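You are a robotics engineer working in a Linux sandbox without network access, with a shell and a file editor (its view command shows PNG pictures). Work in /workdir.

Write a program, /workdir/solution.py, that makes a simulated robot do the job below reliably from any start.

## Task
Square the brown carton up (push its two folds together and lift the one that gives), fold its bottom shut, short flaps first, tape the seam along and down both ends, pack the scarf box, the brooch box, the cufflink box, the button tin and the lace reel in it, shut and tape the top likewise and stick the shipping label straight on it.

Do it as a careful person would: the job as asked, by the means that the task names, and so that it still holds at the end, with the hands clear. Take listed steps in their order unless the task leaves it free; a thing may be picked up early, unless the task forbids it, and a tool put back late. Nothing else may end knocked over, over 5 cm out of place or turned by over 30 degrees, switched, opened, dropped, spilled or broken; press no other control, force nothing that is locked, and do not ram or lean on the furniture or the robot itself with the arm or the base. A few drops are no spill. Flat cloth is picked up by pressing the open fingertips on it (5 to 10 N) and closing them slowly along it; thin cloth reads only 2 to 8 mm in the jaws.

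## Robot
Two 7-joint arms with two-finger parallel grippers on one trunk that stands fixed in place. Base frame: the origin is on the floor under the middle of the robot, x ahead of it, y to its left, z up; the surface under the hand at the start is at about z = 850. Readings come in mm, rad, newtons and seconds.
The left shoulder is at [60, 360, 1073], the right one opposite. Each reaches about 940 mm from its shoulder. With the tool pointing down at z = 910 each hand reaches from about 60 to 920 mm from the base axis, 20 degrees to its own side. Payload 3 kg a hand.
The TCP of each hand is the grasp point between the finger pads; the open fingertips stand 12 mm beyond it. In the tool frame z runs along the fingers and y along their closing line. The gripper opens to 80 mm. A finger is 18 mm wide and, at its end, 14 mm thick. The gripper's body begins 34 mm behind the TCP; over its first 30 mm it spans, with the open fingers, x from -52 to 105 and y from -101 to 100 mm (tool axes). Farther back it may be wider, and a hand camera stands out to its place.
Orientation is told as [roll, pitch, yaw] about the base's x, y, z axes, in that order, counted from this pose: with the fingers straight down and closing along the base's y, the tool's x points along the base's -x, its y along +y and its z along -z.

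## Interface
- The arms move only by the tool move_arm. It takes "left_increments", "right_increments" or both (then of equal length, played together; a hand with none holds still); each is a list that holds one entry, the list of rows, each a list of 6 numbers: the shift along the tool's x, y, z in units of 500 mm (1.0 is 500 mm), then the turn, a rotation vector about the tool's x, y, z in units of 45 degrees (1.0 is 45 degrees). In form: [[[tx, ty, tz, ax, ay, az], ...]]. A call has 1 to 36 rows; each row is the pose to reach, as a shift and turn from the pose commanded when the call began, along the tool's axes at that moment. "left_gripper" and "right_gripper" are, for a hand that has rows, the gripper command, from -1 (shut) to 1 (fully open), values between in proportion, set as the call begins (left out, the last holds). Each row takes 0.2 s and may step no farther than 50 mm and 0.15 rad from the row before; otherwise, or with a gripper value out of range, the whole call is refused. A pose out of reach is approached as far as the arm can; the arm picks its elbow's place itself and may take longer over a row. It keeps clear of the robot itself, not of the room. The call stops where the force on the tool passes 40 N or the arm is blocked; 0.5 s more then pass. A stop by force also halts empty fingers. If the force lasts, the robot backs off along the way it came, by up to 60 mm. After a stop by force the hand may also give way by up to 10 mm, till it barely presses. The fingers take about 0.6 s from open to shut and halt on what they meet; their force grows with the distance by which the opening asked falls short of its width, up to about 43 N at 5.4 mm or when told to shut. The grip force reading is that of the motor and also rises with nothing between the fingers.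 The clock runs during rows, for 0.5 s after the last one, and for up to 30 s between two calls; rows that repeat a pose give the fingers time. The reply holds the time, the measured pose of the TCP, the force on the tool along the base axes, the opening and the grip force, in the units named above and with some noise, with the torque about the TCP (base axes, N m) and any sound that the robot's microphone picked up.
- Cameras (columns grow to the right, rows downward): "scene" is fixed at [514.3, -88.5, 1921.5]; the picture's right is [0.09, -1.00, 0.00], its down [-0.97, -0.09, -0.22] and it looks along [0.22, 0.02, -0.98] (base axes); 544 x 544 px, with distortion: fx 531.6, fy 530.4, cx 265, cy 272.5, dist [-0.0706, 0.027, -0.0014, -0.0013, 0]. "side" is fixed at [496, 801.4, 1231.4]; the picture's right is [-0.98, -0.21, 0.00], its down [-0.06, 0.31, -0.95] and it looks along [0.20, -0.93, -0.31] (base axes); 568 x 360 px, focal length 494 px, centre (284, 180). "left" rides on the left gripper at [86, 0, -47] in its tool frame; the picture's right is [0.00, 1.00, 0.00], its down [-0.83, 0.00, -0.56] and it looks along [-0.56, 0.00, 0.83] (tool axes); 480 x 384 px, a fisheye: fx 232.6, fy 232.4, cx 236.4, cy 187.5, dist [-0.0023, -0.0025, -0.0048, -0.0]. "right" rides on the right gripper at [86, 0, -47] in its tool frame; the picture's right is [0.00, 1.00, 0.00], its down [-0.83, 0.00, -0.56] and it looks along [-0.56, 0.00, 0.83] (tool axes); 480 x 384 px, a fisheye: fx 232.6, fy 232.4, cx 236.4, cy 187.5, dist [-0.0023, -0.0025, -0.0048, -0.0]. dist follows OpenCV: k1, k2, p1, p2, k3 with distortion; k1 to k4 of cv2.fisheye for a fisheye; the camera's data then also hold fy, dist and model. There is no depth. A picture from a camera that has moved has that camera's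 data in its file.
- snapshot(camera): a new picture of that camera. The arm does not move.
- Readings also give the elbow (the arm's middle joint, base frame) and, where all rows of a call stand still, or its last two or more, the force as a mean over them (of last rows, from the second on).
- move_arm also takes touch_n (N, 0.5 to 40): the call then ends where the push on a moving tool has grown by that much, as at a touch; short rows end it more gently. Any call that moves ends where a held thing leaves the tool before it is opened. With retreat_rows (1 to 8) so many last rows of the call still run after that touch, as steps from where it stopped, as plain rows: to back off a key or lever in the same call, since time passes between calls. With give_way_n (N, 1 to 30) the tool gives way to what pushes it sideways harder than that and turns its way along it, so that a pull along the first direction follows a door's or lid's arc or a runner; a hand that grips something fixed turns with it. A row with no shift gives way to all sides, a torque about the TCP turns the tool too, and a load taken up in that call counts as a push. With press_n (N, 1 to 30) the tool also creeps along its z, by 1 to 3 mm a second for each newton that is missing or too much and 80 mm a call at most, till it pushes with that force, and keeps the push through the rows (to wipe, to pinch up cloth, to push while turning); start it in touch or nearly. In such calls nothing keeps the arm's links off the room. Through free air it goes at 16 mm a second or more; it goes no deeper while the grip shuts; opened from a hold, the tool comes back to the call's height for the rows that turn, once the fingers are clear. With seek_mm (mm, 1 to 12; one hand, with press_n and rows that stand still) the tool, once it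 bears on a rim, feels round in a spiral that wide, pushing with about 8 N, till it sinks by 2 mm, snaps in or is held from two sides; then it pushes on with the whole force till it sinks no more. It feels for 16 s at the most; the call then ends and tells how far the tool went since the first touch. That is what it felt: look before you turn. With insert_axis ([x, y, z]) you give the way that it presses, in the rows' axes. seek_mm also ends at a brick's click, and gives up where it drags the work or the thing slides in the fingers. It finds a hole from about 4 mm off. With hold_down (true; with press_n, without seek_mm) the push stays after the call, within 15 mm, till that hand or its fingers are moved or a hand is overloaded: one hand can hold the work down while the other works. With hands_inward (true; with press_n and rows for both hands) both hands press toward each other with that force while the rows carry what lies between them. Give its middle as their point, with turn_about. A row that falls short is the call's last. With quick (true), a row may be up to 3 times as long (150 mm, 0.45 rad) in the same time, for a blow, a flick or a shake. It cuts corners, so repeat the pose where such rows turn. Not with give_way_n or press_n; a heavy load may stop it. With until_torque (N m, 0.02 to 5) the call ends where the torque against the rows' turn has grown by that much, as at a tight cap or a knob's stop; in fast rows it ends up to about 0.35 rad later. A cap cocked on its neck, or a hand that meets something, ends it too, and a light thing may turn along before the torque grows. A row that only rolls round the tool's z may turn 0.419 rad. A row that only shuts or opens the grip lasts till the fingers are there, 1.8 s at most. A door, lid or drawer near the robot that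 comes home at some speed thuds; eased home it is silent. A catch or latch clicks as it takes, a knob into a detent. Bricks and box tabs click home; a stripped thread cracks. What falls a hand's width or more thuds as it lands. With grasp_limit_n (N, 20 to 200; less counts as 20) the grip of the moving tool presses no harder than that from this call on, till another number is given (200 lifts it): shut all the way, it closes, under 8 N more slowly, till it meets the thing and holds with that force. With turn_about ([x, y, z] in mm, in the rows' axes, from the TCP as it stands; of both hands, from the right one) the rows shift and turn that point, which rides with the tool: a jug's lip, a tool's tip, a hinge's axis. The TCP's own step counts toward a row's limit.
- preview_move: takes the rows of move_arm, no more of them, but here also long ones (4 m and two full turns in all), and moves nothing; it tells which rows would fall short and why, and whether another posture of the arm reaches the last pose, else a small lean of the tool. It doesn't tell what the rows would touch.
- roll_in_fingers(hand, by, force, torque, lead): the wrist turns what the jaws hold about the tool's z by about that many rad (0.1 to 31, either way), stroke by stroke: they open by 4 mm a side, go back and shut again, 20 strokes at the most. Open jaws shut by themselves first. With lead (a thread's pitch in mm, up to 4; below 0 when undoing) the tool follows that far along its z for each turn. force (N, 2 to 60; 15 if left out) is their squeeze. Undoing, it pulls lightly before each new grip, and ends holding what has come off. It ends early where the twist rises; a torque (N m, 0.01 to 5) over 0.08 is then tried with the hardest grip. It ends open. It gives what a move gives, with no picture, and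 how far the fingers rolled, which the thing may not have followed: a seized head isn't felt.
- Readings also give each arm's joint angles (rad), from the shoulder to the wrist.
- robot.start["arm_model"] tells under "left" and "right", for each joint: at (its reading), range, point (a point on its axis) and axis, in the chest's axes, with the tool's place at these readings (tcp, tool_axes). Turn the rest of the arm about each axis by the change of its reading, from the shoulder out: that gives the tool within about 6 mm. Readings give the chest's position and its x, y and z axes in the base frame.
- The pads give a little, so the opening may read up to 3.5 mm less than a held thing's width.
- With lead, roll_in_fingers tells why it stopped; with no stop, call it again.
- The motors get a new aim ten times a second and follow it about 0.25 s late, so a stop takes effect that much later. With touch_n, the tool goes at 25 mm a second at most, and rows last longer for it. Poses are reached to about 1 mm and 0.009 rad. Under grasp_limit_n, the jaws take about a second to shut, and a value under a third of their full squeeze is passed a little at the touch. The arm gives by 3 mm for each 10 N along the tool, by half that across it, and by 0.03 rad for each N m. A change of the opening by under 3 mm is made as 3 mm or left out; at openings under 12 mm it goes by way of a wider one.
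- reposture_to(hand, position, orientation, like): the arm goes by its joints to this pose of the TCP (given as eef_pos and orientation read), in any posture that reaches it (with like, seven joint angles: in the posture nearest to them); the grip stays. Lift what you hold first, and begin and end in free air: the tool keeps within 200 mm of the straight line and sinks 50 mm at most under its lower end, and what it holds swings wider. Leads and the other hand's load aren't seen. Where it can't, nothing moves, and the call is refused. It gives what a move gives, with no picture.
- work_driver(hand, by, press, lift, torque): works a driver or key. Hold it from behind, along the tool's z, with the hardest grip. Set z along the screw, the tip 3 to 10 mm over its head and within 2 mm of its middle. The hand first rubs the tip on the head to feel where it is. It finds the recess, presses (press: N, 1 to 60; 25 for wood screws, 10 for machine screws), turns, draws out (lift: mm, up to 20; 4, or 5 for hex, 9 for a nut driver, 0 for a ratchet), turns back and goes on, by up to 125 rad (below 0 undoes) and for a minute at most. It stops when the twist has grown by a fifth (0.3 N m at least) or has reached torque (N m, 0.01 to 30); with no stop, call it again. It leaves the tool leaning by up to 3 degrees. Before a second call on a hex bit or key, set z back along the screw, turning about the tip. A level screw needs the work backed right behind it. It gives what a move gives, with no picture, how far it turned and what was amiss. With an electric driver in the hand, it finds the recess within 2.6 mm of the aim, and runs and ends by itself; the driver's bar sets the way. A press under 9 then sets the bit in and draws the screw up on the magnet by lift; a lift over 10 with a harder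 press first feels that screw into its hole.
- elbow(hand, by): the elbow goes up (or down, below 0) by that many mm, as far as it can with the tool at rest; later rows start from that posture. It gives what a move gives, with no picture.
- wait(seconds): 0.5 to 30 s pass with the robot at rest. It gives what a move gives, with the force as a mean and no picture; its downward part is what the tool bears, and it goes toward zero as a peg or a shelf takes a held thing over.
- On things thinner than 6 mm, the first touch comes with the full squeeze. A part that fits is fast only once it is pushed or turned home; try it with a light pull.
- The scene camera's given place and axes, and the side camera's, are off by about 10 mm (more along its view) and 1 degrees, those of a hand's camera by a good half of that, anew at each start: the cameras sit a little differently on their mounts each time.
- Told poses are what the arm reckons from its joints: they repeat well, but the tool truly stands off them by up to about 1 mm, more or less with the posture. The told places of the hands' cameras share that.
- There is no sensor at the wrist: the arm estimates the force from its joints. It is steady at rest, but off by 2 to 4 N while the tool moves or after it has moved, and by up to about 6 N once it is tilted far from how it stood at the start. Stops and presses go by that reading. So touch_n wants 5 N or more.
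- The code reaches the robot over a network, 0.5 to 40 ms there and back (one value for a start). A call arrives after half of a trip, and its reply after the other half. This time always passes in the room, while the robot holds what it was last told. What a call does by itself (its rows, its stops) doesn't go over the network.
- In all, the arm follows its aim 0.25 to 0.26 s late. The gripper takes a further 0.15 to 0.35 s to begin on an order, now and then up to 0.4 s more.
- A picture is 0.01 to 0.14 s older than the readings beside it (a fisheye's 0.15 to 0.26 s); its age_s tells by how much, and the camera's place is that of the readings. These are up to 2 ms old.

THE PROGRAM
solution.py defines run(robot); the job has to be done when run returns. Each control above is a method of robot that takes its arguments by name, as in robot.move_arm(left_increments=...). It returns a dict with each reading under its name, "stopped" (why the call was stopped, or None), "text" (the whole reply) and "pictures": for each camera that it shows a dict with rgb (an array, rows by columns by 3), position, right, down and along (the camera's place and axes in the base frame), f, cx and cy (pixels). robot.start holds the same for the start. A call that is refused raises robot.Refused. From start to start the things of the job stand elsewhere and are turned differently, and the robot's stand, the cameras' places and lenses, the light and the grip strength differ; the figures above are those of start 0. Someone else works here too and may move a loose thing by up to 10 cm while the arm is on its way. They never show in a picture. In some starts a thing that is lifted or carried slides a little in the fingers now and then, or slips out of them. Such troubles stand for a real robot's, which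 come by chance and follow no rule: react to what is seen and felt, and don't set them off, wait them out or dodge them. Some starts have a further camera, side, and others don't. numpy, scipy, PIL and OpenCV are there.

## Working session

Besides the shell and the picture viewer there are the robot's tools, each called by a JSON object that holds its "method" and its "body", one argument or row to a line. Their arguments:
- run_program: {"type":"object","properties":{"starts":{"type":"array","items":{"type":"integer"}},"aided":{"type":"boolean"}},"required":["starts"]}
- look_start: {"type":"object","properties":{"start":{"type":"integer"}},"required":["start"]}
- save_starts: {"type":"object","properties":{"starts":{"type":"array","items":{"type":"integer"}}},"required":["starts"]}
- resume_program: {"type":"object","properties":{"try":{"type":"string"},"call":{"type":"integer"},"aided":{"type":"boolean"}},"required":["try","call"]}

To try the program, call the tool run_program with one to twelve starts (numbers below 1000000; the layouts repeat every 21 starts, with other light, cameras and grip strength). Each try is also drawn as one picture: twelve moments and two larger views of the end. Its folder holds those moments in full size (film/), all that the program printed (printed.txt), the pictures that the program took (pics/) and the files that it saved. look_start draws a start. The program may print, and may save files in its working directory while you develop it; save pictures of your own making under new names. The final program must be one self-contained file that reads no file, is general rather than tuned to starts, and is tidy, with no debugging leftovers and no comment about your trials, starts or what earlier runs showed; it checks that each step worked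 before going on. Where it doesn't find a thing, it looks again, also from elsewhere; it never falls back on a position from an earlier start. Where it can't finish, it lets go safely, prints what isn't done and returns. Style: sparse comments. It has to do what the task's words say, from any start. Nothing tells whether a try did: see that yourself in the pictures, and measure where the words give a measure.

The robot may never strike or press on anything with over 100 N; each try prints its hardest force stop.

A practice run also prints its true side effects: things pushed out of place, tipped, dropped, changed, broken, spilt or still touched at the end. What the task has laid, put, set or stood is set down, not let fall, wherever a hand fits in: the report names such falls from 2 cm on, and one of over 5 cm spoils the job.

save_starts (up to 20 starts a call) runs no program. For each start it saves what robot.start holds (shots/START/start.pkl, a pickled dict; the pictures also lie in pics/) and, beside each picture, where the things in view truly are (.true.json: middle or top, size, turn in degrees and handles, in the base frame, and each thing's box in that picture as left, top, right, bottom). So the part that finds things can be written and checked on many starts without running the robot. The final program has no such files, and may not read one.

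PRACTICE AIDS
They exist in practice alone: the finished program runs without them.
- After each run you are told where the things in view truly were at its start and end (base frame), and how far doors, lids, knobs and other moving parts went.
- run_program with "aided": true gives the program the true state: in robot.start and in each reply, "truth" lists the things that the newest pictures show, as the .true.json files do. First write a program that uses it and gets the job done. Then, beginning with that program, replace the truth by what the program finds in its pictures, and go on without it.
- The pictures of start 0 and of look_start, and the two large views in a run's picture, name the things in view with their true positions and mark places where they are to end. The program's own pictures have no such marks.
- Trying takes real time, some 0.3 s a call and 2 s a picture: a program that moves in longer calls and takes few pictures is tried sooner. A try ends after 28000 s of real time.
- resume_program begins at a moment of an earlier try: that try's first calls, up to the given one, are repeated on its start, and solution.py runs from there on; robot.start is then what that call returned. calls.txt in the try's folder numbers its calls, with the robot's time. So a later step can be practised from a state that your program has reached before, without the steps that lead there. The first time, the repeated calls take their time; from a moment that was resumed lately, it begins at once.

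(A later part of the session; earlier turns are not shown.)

```bash
cd /workdir && sed -n 128,150p runs/081_start63/calls.txt | cut -c1-220; cat t52.py; cat t55.py; cat exp/e42.py; ls runs/085_start63 runs/085_start63/pics | head -40
```

```text
128 257.6 s snapshot
129 259.3 s move_arm
130 261.0 s move_arm
131 262.9 s move_arm
132 267.6 s move_arm
133 270.1 s move_arm
134 271.6 s move_arm
135 273.0 s move_arm
136 274.7 s move_arm
137 276.0 s move_arm
138 283.6 s move_arm
139 284.3 s move_arm
140 285.8 s move_arm
141 286.7 s elbow
142 287.4 s move_arm
143 289.1 s move_arm
144 292.9 s move_arm
145 294.1 s move_arm
146 295.4 s move_arm
147 297.1 s move_arm
148 301.1 s move_arm
149 302.4 s move_arm
150 303.7 s move_arm
exec(open("dev.py").read())
# shifts of the gun in the hand between calls
n=0
for d in sorted(glob.glob("runs/0[7-9]*_start*")):
    try: L=list(open(d+"/replies.txt"))
    except FileNotFoundError: continue
    prev=None
    for l in L:
        if not re.search(r'"where": "(tape_|put_gun|take_gun|grip_handle|drag)',l[:60]): prev=None; continue
        r=json.loads(l);w=r['where']
        if 'left the tool' in r['text']: print(d[5:],r['n'],w,'LOST',np.round(r['right_eef_pos']))
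        g=[t for t in r.get('truth') or [] if t['name']=='red tape gun']
        if not 20<r['right_grip_width']<35 or w.startswith('drag'): prev=None; continue
        if not g or 'handles' not in g[0]: continue
        G=handpose(r,'right')@inv(HANDLE)
        c=apply(inv(G),g[0]['centre']);h=apply(inv(G),g[0]['handles'][0]);e=c-h
        piv=math.degrees(math.atan2(e[2],np.hypot(*e[:2]))); mid=(c+h)/2
        if w.startswith('grip_handle') and piv>15: prev=None; continue
        if prev is None: n+=1
        elif abs(mid[2]-prev[0][2])>2.5 or abs(piv-prev[1])>3 or abs(mid[0]-prev[0][0])>6:
            print(d[5:],r['n'],w,'g%.0f'%r['right_grasp_force'],'grip point',prev[0].round(),'->',mid.round(),'pivot %.0f -> %.0f'%(prev[1],piv),'w',r['right_grip_width'], [x for x in r['text'].split('\n') if 'heard' in x or 'stopped' in x])
        prev=mid,piv
print(n,'holds')
exec(open("dev.py").read())
for f in "071_start1/p03 071_start1/p04 071_start1/p05 071_start1/p09 073_start23/p20 076_start38/p20 078_start45/p20 083_start63/p01 083_start63/p03 084_start63/p01 084_start63/p03".split():
    pic=pk(f'runs/{f}_right.pkl'); m=np.median(pic["rgb"][:, 228:248], 1)
    print(f,covered(pic),[tuple(m[r].astype(int).tolist()) for r in (100,250,270,290,310,330,350)])

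def frame_from_hand(A, top):
    H = A.at("right")
    yaw = heading(H @ inv(rolling(np.eye(4), END + 26, top - TAIL, 85)))
    d = H[:3, 3] - rolling(on_table(0, 0, yaw), END + 26, top - TAIL, 85)[:3, 3]
    return on_table(d[0], d[1], yaw)


STATE = b'\x80\x04\x95\xaa\n\x00\x00\x00\x00\x00\x00}\x94(\x8c\x04left\x94\x8c\x16numpy._core.multiarray\x94\x8c\x0c_reconstruct\x94\x93\x94\x8c\x05numpy\x94\x8c\x07ndarray\x94\x93\x94K\x00\x85\x94C\x01b\x94\x87\x94R\x94(K\x01K\x06\x85\x94h\x05\x8c\x05dtype\x94\x93\x94\x8c\x02f8\x94\x89\x88\x87\x94R\x94(K\x03\x8c\x01<\x94NNNJ\xff\xff\xff\xffJ\xff\xff\xff\xffK\x00t\x94b\x89C0\x03\xbc\x13\x18\xd9\xba\x06\xc0K\xc9M\xf1\x1a\xe0\x0c\xc0k\xc0\xc4\x13\xa7\xb7\xdb?\xcd\xed\xc4#\x18<\xc3\xbf\x99\xa8\x17tK\xde\xcd?\x05S\x16N\xf44\xa5?\x94t\x94b\x8c\x05right\x94h\x04h\x07K\x00\x85\x94h\t\x87\x94R\x94(K\x01K\x06\x85\x94h\x11\x89C0\xa5\x92\x99\x0c\x17{\xfe?\xeb\xf29\xce\xc9\x80\xe8?\xeaz\x8d\xee=M\xfb?\x1d\xcc=\xf0\x1d\x1d\xd7\xbf\x85\xb5\xc0\xc3`}\xdc\xbf\xff\x9b\xf2\xf5\xca\x8e\xd1\xbf\x94t\x94bu\x8c\x05types\x94\x8c\x0fSimpleNamespace\x94\x93\x94)R\x94}\x94(\x8c\x07gun_out\x94\x89\x8c\x0bgun_in_hand\x94\x89\x8c\x06things\x94}\x94(\x8c\tscarf box\x94h\x04h\x07K\x00\x85\x94h\t\x87\x94R\x94(K\x01K\x04K\x04\x86\x94h\x11\x89C\x80\x88\xe8\x8f`-X\xef?\xa8"\xf8\x18\xb8\xc6\xc9\xbf\x00\x00\x00\x00\x00\x00\x00\x00\x00\x00\x00\x00\x80\xc5\x86@\xa8"\xf8\x18\xb8\xc6\xc9?\x88\xe8\x8f`-X\xef?\x00\x00\x00\x00\x00\x00\x00\x00\x00\x00\x00\x00\x00Sr@\x00\x00\x00\x00\x00\x00\x00\x00\x00\x00\x00\x00\x00\x00\x00\x00\x00\x00\x00\x00\x00\x00\xf0?\x00\x00\x00\x00\x00\xb0\x8b@\x00\x00\x00\x00\x00\x00\x00\x00\x00\x00\x00\x00\x00\x00\x00\x00\x00\x00\x00\x00\x00\x00\x00\x00\x00\x00\x00\x00\x00\x00\xf0?\x94t\x94b\x8c\nbrooch box\x94h\x04h\x07K\x00\x85\x94h\t\x87\x94R\x94(K\x01K\x04K\x04\x86\x94h\x11\x89C\x80\x08\xe1\xddr\x7fg\xef?\xca\xf8\xdb\x82H\x95\xc8\xbf\x00\x00\x00\x00\x00\x00\x00\x00\x00\x00\x00\x00\x00\xd4\x85@\xca\xf8\xdb\x82H\x95\xc8?\x08\xe1\xddr\x7fg\xef?\x00\x00\x00\x00\x00\x00\x00\x00\x00\x00\x00\x00\x00\x00i@\x00\x00\x00\x00\x00\x00\x00\x00\x00\x00\x00\x00\x00\x00\x00\x00\x00\x00\x00\x00\x00\x00\xf0?\x00\x00\x00\x00\x00\xa0\x8b@\x00\x00\x00\x00\x00\x00\x00\x00\x00\x00\x00\x00\x00\x00\x00\x00\x00\x00\x00\x00\x00\x00\x00\x00\x00\x00\x00\x00\x00\x00\xf0?\x94t\x94b\x8c\x0ccufflink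 box\x94h\x04h\x07K\x00\x85\x94h\t\x87\x94R\x94(K\x01K\x04K\x04\x86\x94h\x11\x89C\x80\x83w,\xc2\x07S\xef?\xe3\x16Id\x14*\xca\xbf\x00\x00\x00\x00\x00\x00\x00\x00\x00\x00\x00\x00\x00\xc0\x88@\xe3\x16Id\x14*\xca?\x83w,\xc2\x07S\xef?\x00\x00\x00\x00\x00\x00\x00\x00\x00\x00\x00\x00\x00`k@\x00\x00\x00\x00\x00\x00\x00\x00\x00\x00\x00\x00\x00\x00\x00\x00\x00\x00\x00\x00\x00\x00\xf0?\x00\x00\x00\x00\x00\xc0\x8b@\x00\x00\x00\x00\x00\x00\x00\x00\x00\x00\x00\x00\x00\x00\x00\x00\x00\x00\x00\x00\x00\x00\x00\x00\x00\x00\x00\x00\x00\x00\xf0?\x94t\x94b\x8c\nbutton tin\x94h\x04h\x07K\x00\x85\x94h\t\x87\x94R\x94(K\x01K\x04K\x04\x86\x94h\x11\x89C\x80\x00\x00\x00\x00\x00\x00\xf0?\x00\x00\x00\x00\x00\x00\x00\x00\x00\x00\x00\x00\x00\x00\x00\x00\x00\x00\x00\x00\x00P\x86@\x00\x00\x00\x00\x00\x00\x00\x00\x00\x00\x00\x00\x00\x00\xf0?\x00\x00\x00\x00\x00\x00\x00\x00\x00\x00\x00\x00\x00\xc0]@\x00\x00\x00\x00\x00\x00\x00\x00\x00\x00\x00\x00\x00\x00\x00\x00\x00\x00\x00\x00\x00\x00\xf0?\x00\x00\x00\x00\x00\xc0\x8b@\x00\x00\x00\x00\x00\x00\x00\x00\x00\x00\x00\x00\x00\x00\x00\x00\x00\x00\x00\x00\x00\x00\x00\x00\x00\x00\x00\x00\x00\x00\xf0?\x94t\x94b\x8c\tlace reel\x94h\x04h\x07K\x00\x85\x94h\t\x87\x94R\x94(K\x01K\x04K\x04\x86\x94h\x11\x89C\x80\x00\x00\x00\x00\x00\x00\xf0?\x00\x00\x00\x00\x00\x00\x00\x00\x00\x00\x00\x00\x00\x00\x00\x00\x00\x00\x00\x00\x00<\x89@\x00\x00\x00\x00\x00\x00\x00\x00\x00\x00\x00\x00\x00\x00\xf0?\x00\x00\x00\x00\x00\x00\x00\x00\x00\x00\x00\x00\x000a@\x00\x00\x00\x00\x00\x00\x00\x00\x00\x00\x00\x00\x00\x00\x00\x00\x00\x00\x00\x00\x00\x00\xf0?\x00\x00\x00\x00\x00\xc0\x8b@\x00\x00\x00\x00\x00\x00\x00\x00\x00\x00\x00\x00\x00\x00\x00\x00\x00\x00\x00\x00\x00\x00\x00\x00\x00\x00\x00\x00\x00\x00\xf0?\x94t\x94bu\x8c\x05label\x94h\x04h\x07K\x00\x85\x94h\t\x87\x94R\x94(K\x01K\x04K\x04\x86\x94h\x11\x89C\x80\xb3\xd9=ox\xf8\xef?\xabB\xa9=m\xf2\xa5\xbf\x00\x00\x00\x00\x00\x00\x00\x00\xac\xaa\xaa\xaa\xaa\xe0\x8b@\xabB\xa9=m\xf2\xa5?\xb3\xd9=ox\xf8\xef?\x00\x00\x00\x00\x00\x00\x00\x00\xac\xaa\xaa\xaa\xaa\x1ez\xc0\x00\x00\x00\x00\x00\x00\x00\x00\x00\x00\x00\x00\x00\x00\x00\x00\xff\xff\xff\xff\xff\xff\xef?\x00\x00\x00\x00\x00\xe8\x8c@\x00\x00\x00\x00\x00\x00\x00\x00\x00\x00\x00\x00\x00\x00\x00\x00\x00\x00\x00\x00\x00\x00\x00\x00\x00\x00\x00\x00\x00\x00\xf0?\x94t\x94b\x8c\x04edge\x94h\x02\x8c\x06scalar\x94\x93\x94h\x11C\x08\x00\x00\x00\x00\x008\x81@\x94\x86\x94R\x94\x8c\x03gun\x94h\x04h\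x07K\x00\x85\x94h\t\x87\x94R\x94(K\x01K\x04K\x04\x86\x94h\x11\x89C\x80\x8b\xc9\xc1\xc2\xf8\xff\xef?\x00\xb6\x80\x8bN\x86e\xbf\x00\x00\x00\x00\x00\x00\x00\x00\xac\x8c\xeb\x106t\x87@\x00\xb6\x80\x8bN\x86e?\x8b\xc9\xc1\xc2\xf8\xff\xef?\x00\x00\x00\x00\x00\x00\x00\x00\xfe\xcb\xa9\xa6\xc1\xfc\x80\xc0\x00\x00\x00\x00\x00\x00\x00\x00\x00\x00\x00\x00\x00\x00\x00\x00\x00\x00\x00\x00\x00\x00\xf0?\x00\x00\x00\x00\x00x\x8b@\x00\x00\x00\x00\x00\x00\x00\x00\x00\x00\x00\x00\x00\x00\x00\x00\x00\x00\x00\x00\x00\x00\x00\x00\x00\x00\x00\x00\x00\x00\xf0?\x94t\x94b\x8c\x03mat\x94h\x04h\x07K\x00\x85\x94h\t\x87\x94R\x94(K\x01K\x04K\x03\x86\x94h\x11\x89C`\t\xdb\x88\x10\xd6\x18\x85@ \xf6\xd6]{\xc8P@\x00\x00\x00\x00\x00\xb8\x8a@LMk\xc2\x9b\xeb\x8a@\x8d2:\xd4\xa3\rZ@\x00\x00\x00\x00\x00\xb8\x8a@\xf7$w\xef)b\x89@xB\x8a(\xe1\xf5u@\x00\x00\x00\x00\x00\xb8\x8a@\xb4\xb2\x94=d\x8f\x83@]s\xf1\n\x97\xa4s@\x00\x00\x00\x00\x00\xb8\x8a@\x94t\x94b\x8c\x06carton\x94h\x04h\x07K\x00\x85\x94h\t\x87\x94R\x94(K\x01K\x04K\x04\x86\x94h\x11\x89C\x80\xael)\xe2\x85\xbc\xef?+NR\x98\x1fe\xc0?\x00\x00\x00\x00\x00\x00\x00\x00\x0f\x03\xb5*\xb5\x11\x85@+NR\x98\x1fe\xc0\xbf\xael)\xe2\x85\xbc\xef?\x00\x00\x00\x00\x00\x00\x00\x00-\x7f&\xf8v\xe3M\xc0\x00\x00\x00\x00\x00\x00\x00\x00\x00\x00\x00\x00\x00\x00\x00\x00\x00\x00\x00\x00\x00\x00\xf0?\x00\x00\x00\x00\x00\x90\x8a@\x00\x00\x00\x00\x00\x00\x00\x00\x00\x00\x00\x00\x00\x00\x00\x00\x00\x00\x00\x00\x00\x00\x00\x00\x00\x00\x00\x00\x00\x00\xf0?\x94t\x94b\x8c\x04flat\x94h\x04h\x07K\x00\x85\x94h\t\x87\x94R\x94(K\x01K\x04K\x04\x86\x94h\x11\x89C\x80\x00\x00\x00\x00\x00\x00\xb0<\x00\x00\x00\x00\x00\x00\xf0?\x00\x00\x00\x00\x00\x00\x00\x00\x00\x00\x00\x00\x00\xe0\x85@\x00\x00\x00\x00\x00\x00\xf0\xbf\x00\x00\x00\x00\x00\x00\xb0<\x00\x00\x00\x00\x00\x00\x00\x00\xe0\t)\xa2\x847W\xc0\x00\x00\x00\x00\x00\x00\x00\x00\x00\x00\x00\x00\x00\x00\x00\x00\x00\x00\x00\x00\x00\x00\xf0?\x00\x00\x00\x00\x00\x90\x8a@\x00\x00\x00\x00\x00\x00\x00\x00\x00\x00\x00\x00\x00\x00\x00\x00\x00\x00\x00\x00\x00\x00\x00\x00\x00\x00\x00\x00\x00\x00\xf0?\x94t\x94b\x8c\x04work\x94h\x04h\x07K\x00\x85\x94h\t\x87\x94R\x94(K\x01K\x04K\x04\x86\x94h\x11\x89C\x80\xc3\xb68i}i\xef?Obv\xddml\xc8?\x00\x00\x00\x00\x00\x00\x00\x00\x00\x00\x00\x00\x00\x00\x85@Obv\xddml\xc8\xbf\xc3\xb68i}i\xef?\x00\x00\x00\x00\x00\x00\x00\x00\xc0\x13RD\toO\xc0\x00\x00\x00\x00\x00\x00\x00\x00\x00\x00\x00\x00\x00\x00\x00\x00\x01\x00\x00\x00\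x00\x00\xf0?\x00\x00\x00\x00\x00\x90\x8a@\x00\x00\x00\x00\x00\x00\x00\x00\x00\x00\x00\x00\x00\x00\x00\x00\x00\x00\x00\x00\x00\x00\x00\x00\x00\x00\x00\x00\x00\x00\xf0?\x94t\x94b\x8c\x07packing\x94h\x04h\x07K\x00\x85\x94h\t\x87\x94R\x94(K\x01K\x04K\x04\x86\x94h\x11\x89C\x80nf,\x98\xc6t\xed?\xab\xff\x98"\xbd\x01\xd9?\x00\x00\x00\x00\x00\x00\x00\x00\x00\x00\x00\x00\x00\x00\x85@\xab\xff\x98"\xbd\x01\xd9\xbfnf,\x98\xc6t\xed?\x00\x00\x00\x00\x00\x00\x00\x00\x00\x00\x00\x00\x00\xc0W\xc0\x00\x00\x00\x00\x00\x00\x00\x00\x00\x00\x00\x00\x00\x00\x00\x00\x00\x00\x00\x00\x00\x00\xf0?\x00\x00\x00\x00\x00\x90\x8a@\x00\x00\x00\x00\x00\x00\x00\x00\x00\x00\x00\x00\x00\x00\x00\x00\x00\x00\x00\x00\x00\x00\x00\x00\x00\x00\x00\x00\x00\x00\xf0?\x94t\x94bub}\x94(h\x01h\x04h\x07K\x00\x85\x94h\t\x87\x94R\x94(K\x01K\x04K\x04\x86\x94h\x11\x89C\x80 \xbe:\xcf\xc7\xc0\xe8\xbfNbv\xddml\xc8?\x9d\xc5!\xe5\xd5V\xe3?\xf2D\x82\xae\xfda\x82@kZ\xfd=\xfb>\xc3?\xc4\xb68i}i\xef?cr\x13p\xc2\x12\xbe\xbfGX{\xdd\x91ZG\xc0:\xc9\xbd\xb1\x7f\xb3\xe3\xbf\x00\x00\x00\x00\x00\x00\x00\x00\xd2c\xf4Sb7\xe9\xbf\xc088}\x0bE\x90@\x00\x00\x00\x00\x00\x00\x00\x00\x00\x00\x00\x00\x00\x00\x00\x00\x00\x00\x00\x00\x00\x00\x00\x00\x00\x00\x00\x00\x00\x00\xf0?\x94t\x94bh\x16h\x04h\x07K\x00\x85\x94h\t\x87\x94R\x94(K\x01K\x04K\x04\x86\x94h\x11\x89C\x80\x9b\'\xb0\xf1w\xf2\xe2\xbf\x9a\x99\xe3S\xf0\xb5\xe9\xbf\x19D\xf7f\xe0\xdc\xaf?\xc1\x8di\xcb\x91\xf4\x82@\xbb\x7f\xdf\xd9\xe1\x91\xe9\xbf\xee\x91G\xaf/\r\xe3?\xb6;\xb0\xe3\xff\x7f\xb5?\xb8a\xd1\xc5\xbc>b\xc0eW<\x9b`\xc2\xba\xbf\xc6\xd1\xc4R?\xc0\x9a\xbc\xc6g\xf8\x94\x1f\xd3\xef\xbf\x8e]8L\xd7\xe1\x92@\x00\x00\x00\x00\x00\x00\x00\x00\x00\x00\x00\x00\x00\x00\x00\x00\x00\x00\x00\x00\x00\x00\x00\x00\x00\x00\x00\x00\x00\x00\xf0?\x94t\x94bu\x87\x94.'

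def main(A):
    global _room
    top = RIM_DOWN + CARD
    A.mount, room, _ = pickle.loads(STATE)
    _room = room
    room.carton = B = frame_from_hand(A, top)
    room.gun_out = room.gun_in_hand = True
    A.cmd["right"] = rolling(B, END + 26, top - TAIL, 85)
    here, over = shifted(gun_way(room.gun, room.edge)[-1] @ HANDLE, 60 * Z), rolling(B, END + 30, top + 15, 82)
    way = [shifted(here, vec(-60, 0, 170)), shifted(blend(here, over, 0.5), vec(-40, -60, 150)), shifted(over, vec(-30, -80, 20)), over]
    A.go("right", way[::-1] + [shifted(here, 30 * Z)], step=25, turn=0.1)
    A.go("left", shifted(A.cmd["left"], 3.5 * Z))
    tape(A, room, RIM_DOWN)
runs/085_start63:
calls.txt
film
film.png
log.txt
p01_left.pkl
p01_left.png
p02_right.pkl
p02_right.png
p03_right.pkl
p03_right.png
p04_right.pkl
p04_right.png
p05_left.pkl
p05_left.png
p06_right.pkl
p06_right.png
p07_scene.pkl
p07_scene.png
pics
printed.txt
replies.txt
solution.py

runs/085_start63/pics:
182_left.json
182_left.png
186_right.json
186_right.png
188_right.json
188_right.png
191_right.json
191_right.png
192_left.json
192_left.png
193_right.json
193_right.png
194_scene.json
194_scene.png
```

```bash
cd /workdir && cat src/dbg.py
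```

```text
import pickle, time, traceback, re, json
np.set_printoptions(precision=1, suppress=True, linewidth=200)
_n = [0]
_log = open("log.txt", "w", buffering=1)
_log2 = open("replies.txt", "w", buffering=1)
_print = print


def print(*a):
    _print(*a, file=_log)


def on_level(pic, px, z):
    d = rays(pic, px)
    return pic["position"] + d * ((z - pic["position"][2]) / d[..., 2:])


def keep(A, camera, name=None):
    r = A.robot.snapshot(camera=camera)
    pic = r["pictures"][camera]
    _n[0] += 1
    name = f"p{_n[0]:02d}_{name or camera}"
    A.truth = r.get("truth")
    if A.truth is not None: A.last["truth"] = A.truth
    pickle.dump({"pic": pic, "truth": r.get("truth"), "mount": A.mount.get(camera), "state": {k: v for k, v in A.last.items() if k != "pictures"}}, open(name + ".pkl", "wb"))
    cv2.imwrite(name + ".png", pic["rgb"][:, :, ::-1])
    return pic


Arms.picture = keep
USE_TRUTH = False
FIRST, LAST, STATE = 0, 99, None


def true_carton(A, B, rim):
    F, a = true_front(A)
    if F is None: return None
    T = truth(A); C = true_box(A); flipped = C[2, 2] < 0
    yaw = heading(C); back = abs(wrap(yaw - heading(B))) > 90
    shear = a if flipped else 180 - a
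    e = "b" if flipped else "t"
    order = ["left", "right"][::-1 if back else 1] + ["front", "back"][::-1 if back != flipped else 1]
    flaps = [T.get(f"c {n} {e}", {}).get("now", np.nan) for n in order]
    M = on_table(*C[:2, 3], yaw + 180 * back) @ pose(vec(75 * cos(shear), 75 * sin(shear) - 75, 0))
    return M, vec(shear, *flaps)


def err(name, T, dyaw=0):
    t = [t for t in _A.truth or [] if t["name"] == name]
    if not t or T is None: return None
    e = spot(inv(on_table(*t[0]["centre"][:2], t[0]["yaw"] + dyaw)) @ T); e[2] = wrap(e[2], 180)
    return e


def spy(name, show):
    f = globals()[name]

    def g(*a, **k):
        t0 = time.process_time()
        r = f(*a, **k)
        try: print(f"SEEN p{_n[0]} {name[5:]}", *show(a, r), "cpu %.1f" % (time.process_time() - t0))
        except Exception as e: print("SEEN", name, "?", repr(e))
        return r
    globals()[name] = g


def show_carton(a, r):
    t = true_carton(_A, r[0], a[2])
    pickle.dump((len(a[0]), r[0], a[2], r[1]), open(f"p{_n[0]:02d}.fit", "wb"))
    return [spot(r[0]), r[1].round().astype(int), "score %.2f" % r[2], *(["err", spot(inv(t[0]) @ r[0]), (r[1] - t[1]).round()] if t else [])]


def show_tube(a, r):
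    F0, s = true_front(_A)
    return [spot(r[0]), "%.0f score %.2f" % r[1:], *(["err", spot(inv(flat(_A)) @ r[0]), round(r[1] - s)] if F0 is not None else [])]


spy("find_carton", show_carton)
spy("find_tube", show_tube)
spy("find_edge", lambda a, r: ["%.0f score %.2f" % r])
spy("find_mat", lambda a, r: [r[0][:, :2].round().ravel(), "score %.2f" % r[1]])
spy("find_flat", lambda a, r: [spot(r[0]), "err", err("brown carton", r[0]), "score %.2f" % r[1]])
spy("find_gun", lambda a, r: [spot(r[0]), "err", err("red tape gun", r[0]), "score %.2f" % r[1]])
spy("find_label", lambda a, r: [spot(r[0]), "err", err("shipping label", r[0], 90), "score %.2f" % r[1]])
spy("find_thing", lambda a, r: [a[1], None if r[0] is None else spot(r[0]), "err", err(a[1], r[0]), "score %.2f" % r[1]])


spy("stays", lambda a, r: [a[1], r])
spy("roll_offset", lambda a, r: ["%.0f" % r])
spy("tape_share", lambda a, r: ["%.2f" % r])
_tape = tape
ENDS = False


def tape(A, room, rim):
    _tape(A, room, rim)
    if not ENDS: return
    B = room.carton
    try:
        A.look("right", viewing(apply(B, vec(-END, 0, rim - 40)), 190, heading(B) + 50, 38))
        A.go("right", viewing(apply(B, (rim - 10) * Z), 300, heading(B) + 65, 50))
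        A.look("right", viewing(apply(B, vec(END, 0, rim - 40)), 170, heading(B) + 110, 68))
    except Failed as e: print("ENDS", e); A.look("right")
    pickle.dump((B, rim), open(f"p{_n[0]:02d}.ends", "wb"))
    A.go("right", viewing(apply(B, (rim - 10) * Z), 300, heading(B) + 65, 50))


class Spy:
    """Logs every call of the robot."""

    def __init__(self, robot):
        self.robot, self.n = robot, 0

    def __getattr__(self, name):
        f = getattr(self.robot, name)
        if name in ("start", "Refused"): return f

        def g(**k):
            self.n += 1
            frames = [fr for fr in traceback.extract_stack() if fr.filename == traceback.extract_stack()[-1].filename]
            where = [fr for fr in frames if fr.name not in ("g", "play", "move", "<dictcomp>", "go", "grip", "look", "ready", "reposture", "keep", "by_flaps", "roll", "<listcomp>", "<lambda>", "set_elbow", "locate", "seen_again")][-1]
            r = f(**k)
            if name != "snapshot": log_reply(self.n, where, name, k, r)
            return r
        return g


def log_reply(n, where, name, k, r):
    s = f"#{n} {r['clock']:.0f}s {where.name}:{where.lineno}" + ("" if name == "move_arm" else " " + name)
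    for h in HANDS:
        F = np.array(r[h + "_force"])
        if h + "_increments" in k or k.get("hand") == h or np.linalg.norm(F) > 6:
            s += f" |{h[0]} {np.round(r[h + '_eef_pos']).astype(int)} F{F.round().astype(int)} w{r[h + '_grip_width']:.1f}"
            if h + "_gripper" in k and r[h + "_grasp_force"] > 3: s += f" g{r[h + '_grasp_force']:.0f}"
            if name != "move_arm": s += f" q{np.array(r[h + '_joint angles'])}"
    for line in r["text"].split("\n"):
        if not line.startswith(("stops so far", "clock", "left_", "right_", "chest", "right joints", "left joints")): s += " // " + line[:130]
    if r.get("truth"): s += " ::" + brief(types.SimpleNamespace(last=r))
    print(re.sub(r"\[ +", "[", re.sub(" +", " ", s)))
    _log2.write(json.dumps({"n": n, "where": f"{where.name}:{where.lineno}", **{a: b for a, b in r.items() if a != "pictures"}}, default=lambda x: np.asarray(x).tolist()) + "\n")


def brief(A):
    T = truth(A); B = true_box(A)
    s = f" W{true_front(A)[1]:.0f}"
    for e in "bt":
        v = [f"{T[f'c {n} {e}']['now']:.0f}" if f"c {n} {e}" in T else "-" for n in ("left", "right", "front", "back")]
        if set(v) - {"-", "90"}: s += f" {e}[" + " ".join(v) + "]"
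    if B is not None:
        s += f" at {B[:3,3].round().astype(int)} {math.degrees(math.atan2(B[1,0],B[0,0])):.0f}"
        if abs(B[2, 2]) < 0.9995: s += f" v{(B[:3,2]*100).round().astype(int)}"
    return s


def main(A):
    global _room
    room = types.SimpleNamespace(gun_out=False, gun_in_hand=False)
    first = FIRST if A.last["clock"] > 1 else 0
    if first:
        A.mount, room, A.cmd = pickle.loads(STATE)
    vars(room).setdefault("gun_out", False)
    _room = room
    for i, step in enumerate(STEPS.values()):
        if first <= i <= LAST:
            pickle.dump((A.mount, room, A.cmd), open(f"state{i}.bin", "wb"))
            print(f"=== {i} {step.__name__} t={A.last['clock']:.1f}")
            step(A, room)
            if i == 0: print("ROOM flat", spot(room.flat), "work", spot(room.work))
    pickle.dump((A.mount, room, A.cmd), open(f"state{LAST + 1}.bin", "wb"))
    print(f"=== end t={A.last['clock']:.1f}")


def truth(A):
    return {t["name"].replace("brown carton", "c").replace("bottom", "b").replace("top", "t").replace(" flap", ""): t for t in (A.last.get("truth") or [])}


def say(A):
    print(A.joints("left"), A.joints("right"))


def true_front(A):
    """Front wall frame (u, v, w) and shear angle."""
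    T = truth(A)
    W = [v["now"] if "back" not in k else 180 - v["now"] for k, v in T.items() if k.endswith("wall") and "now" in v]
    a = W[0] if W else 90.0
    e = vec(math.cos(math.radians(a)), 0, math.sin(math.radians(a))); n = vec(e[2], 0, -e[0]); h = vec(0, 0, 1.75)
    M, P = [], []
    def add(k, f, m):
        if k in T and f in T[k]: M.append(m); P.append(T[k][f])
    add("c", "centre", vec(0, 0, 0)); add("c inside", "top", vec(0, -44, 76.75))
    add("c right wall", "pivot", 110*X + h); add("c back wall", "pivot", 110*X + h + 150*e); add("c left wall", "pivot", -110*X + h + 150*e)
    for s, k in ((1, "t"), (-1, "b")):
        add("c front " + k, "pivot", s*50.7*Y); add("c back " + k, "pivot", s*50.7*Y + 2*h + 150*e)
        add("c right " + k, "pivot", s*46.6*Y + 110*X + h + 75*e + 1.75*n); add("c left " + k, "pivot", s*46.6*Y - 110*X + h + 75*e - 1.75*n)
    if len(M) < 3: return None, a
    M, P = np.array(M), np.array(P, float)
    R = Rotation.align_vectors(P - P.mean(0), M - M.mean(0))[0].as_matrix()
    return pose(P.mean(0) - R @ M.mean(0), R), a


def true_box(A):
    F, a = true_front(A)
    if F is None: return None
    return pose(apply(F, vec(75*math.cos(math.radians(a)), 0, 1.75 + 75*math.sin(math.radians(a)))), F[:3, :3] @ np.column_stack([X, -Z, Y]))


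def box(A):
    T = true_box(A)
    yaw = wrap(math.degrees(math.atan2(T[1, 0], T[0, 0])), 180)
    return pose(vec(*T[:2, 3], 850), rot(Z, yaw))


def flat(A):
    F0 = true_front(A)[0]
    return pose(vec(*F0[:2, 3], 850), rot(Z, math.degrees(math.atan2(F0[1, 0], F0[0, 0]))))


def run(robot):
    if "arm_model" not in robot.start:
        robot.start["arm_model"] = MODEL
    global _A
    A = _A = Arms(Spy(robot))
    A.truth = None
    try:
        main(A)
    except (Failed, robot.Refused) as e:
        print("FAILED", [f"{f.name}:{f.lineno}" for f in traceback.extract_tb(e.__traceback__)][1:-1], str(e)[:400])
        print(A.joints("left"), A.joints("right"))
        for cam in ("left", "right", "scene"): keep(A, cam)
        let_go(A, _room)
```

```bash
cd /workdir && python3 t52.py 2>&1 | cut -c1-200 | tail -30; python3 t55.py | cut -c1-200; cat mk.py build.sh final.sh
```

```text
076_start52 131 take_gun:988 g32 grip point [-48.  -7.  -2.] -> [-50.  -7. -31.] pivot 2 -> 0 w 21.6 []
076_start52 132 tape_seam:1044 LOST [ 597. -395.  975.]
077_start38 32 put_gun:1015 g21 grip point [-36.  -8.   1.] -> [-35.  -8.  -3.] pivot 1 -> -12 w 22.0 []
077_start38 33 put_gun:1016 g21 grip point [-35.  -8.  -3.] -> [-34.  -7.  -1.] pivot -12 -> -0 w 22.0 []
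078_start38 154 put_gun:1015 g21 grip point [-37.  -8.   0.] -> [-36.  -7.  -3.] pivot 1 -> -12 w 22.0 []
078_start38 155 put_gun:1016 g22 grip point [-36.  -7.  -3.] -> [-35.  -7.  -2.] pivot -12 -> -0 w 22.0 []
078_start45 148 tape_end:1043 g26 grip point [-45.  -6.  -1.] -> [-41.  -7.   1.] pivot 5 -> 8 w 22.6 []
078_start45 161 put_gun:1016 g26 grip point [-38.  -8.  -2.] -> [-38.  -7.  -1.] pivot -8 -> 0 w 21.8 []
080_start38 150 put_gun:1021 g21 grip point [-36.  -8.   1.] -> [-35.  -7.  -3.] pivot 1 -> -12 w 22.0 []
080_start38 151 put_gun:1022 g21 grip point [-35.  -7.  -3.] -> [-34.  -7.  -1.] pivot -12 -> -0 w 22.0 []
080_start38 371 put_gun:1021 g21 grip point [-38.  -8.   1.] -> [-37.  -7.  -3.] pivot -0 -> -13 w 22.0 []
080_start38 372 put_gun:1022 g21 grip point [-37.  -7.  -3.] -> [-36.  -7.  -1.] pivot -13 -> -1 w 22.0 []
080_start45 131 tape_seam:1071 LOST [ 776. -208. 1247.]
080_start48 152 put_gun:1021 g25 grip point [-40.  -7.  -0.] -> [-39.  -7.  -1.] pivot 1 -> -5 w 22.1 []
080_start48 153 put_gun:1022 g25 grip point [-39.  -7.  -1.] -> [-39.  -6.  -0.] pivot -5 -> -1 w 22.1 []
080_start53 132 tape_seam:1071 LOST [ 586. -396. 1022.]
080_start55 152 put_gun:1021 g25 grip point [-41.  -7.  -0.] -> [-40.  -7.  -1.] pivot 1 -> -4 w 22.0 []
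080_start55 153 put_gun:1022 g25 grip point [-40.  -7.  -1.] -> [-40.  -7.  -1.] pivot -4 -> -1 w 22.0 []
082_start63 157 put_gun:1030 g22 grip point [-38.  -7.  -0.] -> [-37.  -7.  -3.] pivot 1 -> -12 w 21.8 []
082_start63 158 put_gun:1031 g22 grip point [-37.  -7.  -3.] -> [-35.  -7.  -1.] pivot -12 -> -0 w 21.8 []
083_start63 3 tape_end:1061 g22 grip point [-53.  -7. -25.] -> [-49.  -7. -25.] pivot -11 -> 1 w 24.4 []
083_start63 18 tape_end:1064 g22 grip point [-37.  -9. -25.] -> [-39. -10. -26.] pivot 4 -> -3 w 22.9 []
083_start63 20 tape_end:1059 g22 grip point [-39. -10. -26.] -> [-40. -11. -27.] pivot -3 -> -7 w 24.1 []
083_start63 21 tape_end:1061 g22 grip point [-40. -11. -27.] -> [-43. -12. -28.] pivot -7 -> -15 w 24.8 []
083_start63 23 tape_end:1058 g22 grip point [-42. -13. -28.] -> [-40. -11. -28.] pivot -15 -> -8 w 23.3 []
083_start63 24 tape_end:1059 g22 grip point [-40. -11. -28.] -> [-42. -10. -29.] pivot -8 -> -14 w 23.3 []
083_start63 25 tape_end:1061 g22 grip point [-42. -10. -29.] -> [-44. -12. -31.] pivot -14 -> -21 w 24.1 []
083_start63 26 tape_end:1064 g22 grip point [-44. -12. -31.] -> [-38.  -9. -27.] pivot -21 -> -3 w 22.6 []
085_start63 8 tape_seam:1108 LOST [ 683. -341. 1252.]
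87 holds
071_start1/p03 384 [(12, 0, 0), (22, 1, 0), (27, 1, 0), (4, 0, 0), (10, 2, 0), (11, 3, 0), (10, 0, 0)]
071_start1/p04 384 [(6, 0, 0), (13, 0, 0), (20, 2, 2), (2, 0, 0), (4, 0, 0), (5, 1, 0), (5, 0, 0)]
071_start1/p05 384 [(8, 0, 1), (16, 1, 2), (21, 1, 0), (5, 0, 0), (8, 0, 0), (7, 0, 0), (7, 0, 0)]
071_start1/p09 82 [(57, 51, 39), (130, 79, 55), (122, 75, 55), (111, 68, 52), (103, 62, 51), (101, 58, 47), (122, 64, 52)]
073_start23/p20 327 [(19, 1, 1), (23, 2, 1), (7, 0, 0), (11, 1, 0), (168, 96, 81), (55, 32, 15), (151, 115, 74)]
076_start38/p20 352 [(7, 0, 0), (18, 2, 0), (21, 3, 3), (5, 1, 0), (6, 0, 0), (5, 0, 0), (38, 6, 2)]
078_start45/p20 148 [(140, 106, 68), (97, 47, 35), (91, 40, 32), (94, 41, 35), (96, 47, 38), (100, 55, 44), (88, 57, 38)]
083_start63/p01 283 [(114, 48, 44), (117, 46, 36), (86, 44, 32), (88, 52, 35), (87, 55, 20), (73, 58, 39), (51, 37, 23)]
083_start63/p03 282 [(100, 43, 40), (99, 46, 36), (78, 47, 36), (72, 44, 13), (82, 56, 32), (88, 68, 45), (90, 70, 48)]
084_start63/p01 267 [(9, 0, 0), (12, 2, 1), (143, 92, 66), (85, 59, 33), (188, 157, 113), (175, 147, 108), (177, 148, 110)]
084_start63/p03 266 [(11, 1, 0), (8, 0, 0), (137, 89, 68), (64, 42, 21), (192, 159, 115), (175, 145, 106), (172, 143, 103)]
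"""mk.py RUN STEP LAST [exp files]: builds a solution that goes on at that step of the run, and tells the call."""
import sys,re,subprocess,glob
run,first,last=sys.argv[1],int(sys.argv[2]),int(sys.argv[3])
d=glob.glob(f'/workdir/runs/{run}*')[0]
open('/tmp/state.py','w').write(f"\nFIRST, LAST, STATE = {first}, {last}, {open(f'{d}/state{first}.bin','rb').read()!r}\n")
subprocess.run(['/workdir/build.sh','/tmp/state.py']+sys.argv[4:])
m=re.search(rf'=== ({first} \w+|end) t=([\d.]+)',open(d+'/log.txt').read())
calls=[l.split() for l in open(d+'/calls.txt') if l[0].isdigit()]
print(d.split('/')[-1],'t',m.group(2),[c for c in calls if abs(float(c[1])-float(m.group(2)))<0.11])
#!/bin/bash
cd /workdir; cat src/[a-z]_*.py src/dbg.py src/z_model.txt "$@" > solution.py; python3 -m py_compile solution.py
#!/bin/bash
cd /workdir; cat src/[a-z]_*.py > solution.py; python3 -m py_compile solution.py
```

```bash
cd /workdir && cat src/o_pack.py src/p_label.py
```

```text
# The hand only fits into the carton's middle, so the things are stacked there:
# size, colour, place across the carton, height of what it rests on, lean of the hand, grip off the middle, gap at release.
THINGS = {
    "scarf box": ((110, 50, 28), (68, 134, 125), -14, 3.5, 29.5, 12, 12),
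    "brooch box": ((50, 45, 26), (212, 113, 138), -43, 31.5, 31, -4, 4),
    "cufflink box": ((55, 40, 30), (57, 66, 104), 14, 31.5, 13, 12, 9),
    "button tin": ((52, 52, 30), (212, 166, 54), -43, 57.5, 26, 0, 3),
    "lace reel": ((52, 52, 30), (220, 207, 183), 14, 61.5, 5, 0, 3),
}


def wound(T):
    """How far the left wrist is turned from the middle of its range."""
    return wrap(heading(T) - 120)


def swing(start, goal, count=6):
    """Poses from start to goal whose camera does not pass the end of the wrist's range."""
    yaw = wound(goal) - wound(start)
    unwound = pose(goal[:3, 3], rot(Z, -yaw) @ goal[:3, :3])
    way = [(blend(start, unwound, t), t) for t in np.linspace(0, 1, count + 1)[1:]]
    return [pose(T[:3, 3], rot(Z, yaw * t) @ T[:3, :3]) for T, t in way]


def holding(name):
    """The hand in the frame of a thing, which lies at the middle of its top, x along its length."""
    size, _, _, _, lean, off, _ = THINGS[name]
    return leaning(vec(off, 0, -16 - 3 * (size[0] == size[1])), -X, lean, -1)


def higher(T, by):
    """With its wrist far out, the arm can only rise if it also draws back."""
    return shifted(T, max(0, by) * vec(-np.interp(apply(T, -260 * Z)[0], (660, 800), (0, 0.7)), 0, 1))


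def raised(grip, height):
    """Over a grip, and away from the carton."""
    return higher(shifted(grip, vec(0, 0.4 * max(0, height - 35), min(height, 70))), height - 70)


def posture(A, T):
    """The left arm's joints at a pose, and how far (mm) they miss it."""
    return A.chain["left"].solve(T, (0, 0.6, 0, 1.6, 0, 1.2, math.radians(wound(T) - 50)), 0.1, held=[0])


def in_reach(A, T):
    """The pose, drawn back until the left arm isn't stretched."""
    while posture(A, T)[0][3] < 0.75 and T[0, 3] > 500:
        T = shifted(T, -15 * X)
    return T


def reach_for(A, name, T, walls, others):
    """A grip that the arm reaches well and that keeps the hand off the rest, and the thing's width in it."""
    size, chain, options = THINGS[name][0], A.chain["left"], []
    for roll, turn in itertools.product((0, 6, 12, 20), range(0, 360, 20 if size[0] == size[1] else 90 if size[0] < 60 else 180)):
        grip, along, width = T @ pose(R=rot(Z, turn)) @ holding(name), T[:3, :3] @ rot(Z, turn) @ X, size[turn % 180 == 0]
        grip = turned(grip, grip[:3, 3], along, -roll * np.sign(along[1]))
        points = hand_points([raised(grip, h) for h in (0, 35, 70, 110)], width + 20)
        crowding = 80 * max(0, 10 - clearance(points, walls)) + 40 * max(0, 3 - clearance(points, others))
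        options.append((abs(wound(grip) - 100) + 2 * roll**2 + crowding, len(options), grip, width))
    best = math.inf, None, None
    for cost, _, grip, width in sorted(options):
        if cost < best[0]:
            q, miss = posture(A, grip)
            _, points, axes = chain.forward(q)
            wrist = points[5] + np.outer((-80, -40, 0, 40, 80), axes[5])
            cost += 3000 * max(0, 0.35 - min(*(q - chain.low), *(chain.high - q))) + 30 * max(0, 70 - clearance(wrist, walls))
            if miss < 1 and cost < best[0]:
                best = cost, grip, width
    require(best[1] is not None, f"the {name} is out of reach")
    return best[1:]


def over(A, T):
    """Takes the left hand to a high pose without winding its wrist up."""
    up = higher(A.cmd["left"], TABLE + 225 - A.cmd["left"][2, 3])
    return [in_reach(A, P) for P in (up, *swing(up, T))]


def search(A, room, name):
    """Looks for a thing from several sides. Returns its frame, or None if it lies in the carton."""
    B, size, colour = room.carton, *THINGS[name][:2]
    for target, side in (((680, 130), -20), ((720, 330), 0), ((800, 150), 20), ((620, 480), 20)):
        view = A.look("left", over(A, viewing(vec(*target, TABLE), 360, side, 68)), grip=80)
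        view.blocks += [(B @ F, half) for F, half in carton(RIM_UP, 90, 0, 0, -36, -50)[1]]
        found = [find_thing([view], name, target, 210, base) for base in (0, 7)]
        T, score = next((f for f in found[1:] if f[0] is not None and on_mat(room, f[0])), found[0])
        if score > SURE:
            return T
        if side < 0:
            view = A.look("left", over(A, viewing(apply(B, 50 * Z), 280, heading(B) - 10, 72)))
            if patches([view], colour, 45, size[1] / 2, B[:2, 3], 80)[0][1] > 0.15:
                return None
    raise Failed(f"the {name} isn't to be seen")


def on_mat(room, T):
    return cv2.pointPolygonTest(room.mat[:, :2].astype(np.float32), (float(T[0, 3]), float(T[1, 3])), False) > 0


def stays(view, name, T, base):
    """Whether the thing's edges fit that place about as well as any place near it."""
    here, near = (fit([view], solid(THINGS[name][0], base), spot(T), spread)[2] for spread in ((2, 2), (45, 20)))
    return here > 0.85 * near


def pick(A, room, name, wary):
    """Takes a thing if it still lies where it was last seen. Returns its width in the fingers, or None."""
    walls = [(room.carton @ F, half) for F, half in carton(RIM_UP, 90, 0, 0, -38, -50)[1]]
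    others = [(F @ pose(-THINGS[n][0][2] / 2 * Z), vec(*THINGS[n][0]) / 2) for n, F in room.things.items() if n != name]
    before = room.things[name]
    grip, _ = reach_for(A, name, before, walls, others)
    view = A.look("left", [*over(A, raised(grip, 170)), in_reach(A, raised(grip, 70))], grip=80)
    base = 7 * on_mat(room, before)
    T, score = find_thing([view], name, before[:2, 3], 120, base)
    room.things[name] = T if score > SURE else search(A, room, name)
    if score <= SURE or gap(before, T)[0] > 20:
        return None
    grip, width = reach_for(A, name, T, walls, others)
    if gap(A.cmd["left"], grip)[1] > 0.5:
        A.go("left", over(A, raised(grip, 170)))
    A.go("left", [in_reach(A, raised(grip, 70)), raised(grip, 35)], grip=width + 20)
    between = not A.go("left", grip, step=5, hold=1, touch_n=15) and (not wary or stays(A.look("left"), name, T, base))
    if between and abs(A.grip("left", 0, grasp_limit_n=20) - width + 1) < 4:
        return width
    A.grip("left", width + 25)
    A.go("left", [raised(grip, 35), in_reach(A, raised(grip, 70))])
    return None


def put_in(A, B, name, width):
    """Returns whether the thing is then seen in its place."""
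    size, _, y, base, lean, _, drop = THINGS[name]
    place = B @ pose(vec(0, y, base + size[2] + drop), rot(Z, -90 if lean > 10 else -100)) @ holding(name)
    here, above = A.cmd["left"], shifted(place, (TABLE + 225 - place[2, 3]) * Z)
    A.go("left", [raised(here, 35), in_reach(A, raised(here, 110))])
    A.go("left", over(A, shifted(above, vec(-20, 220, 0))) + [above])
    A.go("left", shifted(place, 40 * Z), step=20)
    A.go("left", place, step=5, touch_n=12)
    A.grip("left", width + 14)
    view = A.look("left", [shifted(A.cmd["left"], 30 * Z), above], step=20)
    return find_thing([view], name, apply(B, y * Y)[:2], 40, base)[1] > 0.1


def pack(A, room, name):
    for attempt in range(10):
        width = pick(A, room, name, attempt < 4)
        if width:
            try:
                placed = put_in(A, room.carton, name, width)
            except Slipped:
                placed = False
                A.go("left", A.cmd["left"], hold=8)
            room.things[name] = None if placed else search(A, room, name)
        if room.things[name] is None:
            del room.things[name]
            return
    raise Failed(f"the {name} can't be carried")


def reaching(pitch):
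    """Axes of the right hand with its fingers forward and down, one jaw above the other."""
    return aim(vec(cos(pitch), 0, -sin(pitch)), -Y)


def take_label(A, L):
    def near(x, y, z, pitch=30):
        return L @ pose(vec(x - 39, y + 10, z + 5) - reaching(40) @ TIP, reaching(pitch))

    # With the elbow up the wrist would be straight here, so the elbow goes far out.
    high = near(-130, 0, 220)
    A.ready("right", high, A.chain["right"].solve(high, (-1.1, 0.95, 1.5, 1.8, -2, 0.6, -0.5), held=[1])[0])
    for _ in range(3):
        poses = near(-70, 0, 120), near(-110, 50, 190), near(-110, -50, 190)
        L = locate(A, "right", "the label", poses, lambda views: find_label(views, L[:2, 3], 130), 0.5)
        A.go("right", [near(-70, 0, 120), near(-30, 0, 10, 40)], grip=44)
        under = not A.go("right", near(0, 0, 0, 40), step=5, hold=1, touch_n=15)
        if under:
            A.go("right", near(0, 0, 5, 40), grip=0, hold=4, touch_n=35)
        if under and A.width("right") < 4:
            A.go("right", [near(-10, 0, 20, 40), near(-20, 0, 60, 40)], step=6)
            if A.width("right") > 0.15:
                A.go("right", near(-60, 0, 150), step=15)
                return
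        A.grip("right", 44)
        A.go("right", near(-40, 0, 10, 40), step=10)
    raise Failed("the fingers miss the label")


def stick_label(A, B):
    L = B @ pose(vec(-5, -27, RIM_UP + CARD))

    def hold(pitch, z):
        return L @ pose(vec(-19, 10, z) - reaching(pitch) @ vec(0, 0, 32), reaching(pitch))

    def dab(x, z):
        return L @ pose(vec(x, 0, z + 10.5), DOWN)

    A.move([steadying(B, 45, RIM_UP + z) for z in (170, 25)], [shifted(hold(30, 100), vec(40, -150, 10)), hold(30, 100)], step=20)
    A.go("left", steadying(B, 45, RIM_UP - 4), step=5)
    for press in (3, 5, 7):
        A.go("right", [hold(30, 70), hold(32, 45), hold(40, 22)], step=6)
        A.go("right", [hold(48, 7), hold(50, 3), hold(50, -12)], step=2.5, touch_n=9)
        here = A.cmd["right"]
        A.go("right", [shifted(here, -press * Z)] * 5 + [shifted(here, 2 * Z)], step=2)
        A.grip("right", 14)
        A.go("right", [shifted(here, -d * here[:3, 2]) for d in (10, 20, 30, 90)], step=10)
        if A.grip("right", 0) < 0.15:
            break
    else:
        raise Failed("the label keeps sticking to the fingers")
    A.go("left", [steadying(B, 45, RIM_UP + 60), shifted(steadying(B, 0, RIM_UP + 200), 200 * B[:3, 1])])
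    A.ready("right", dab(-45, 190))
    A.go("right", dab(-45, 30), grip=30)
    for x in (-45, 0, 45):
        A.go("right", [dab(x, 8), dab(x, -4)], step=6, hold=1)
        A.go("right", dab(x, 8))
    A.go("right", dab(0, 100))
```

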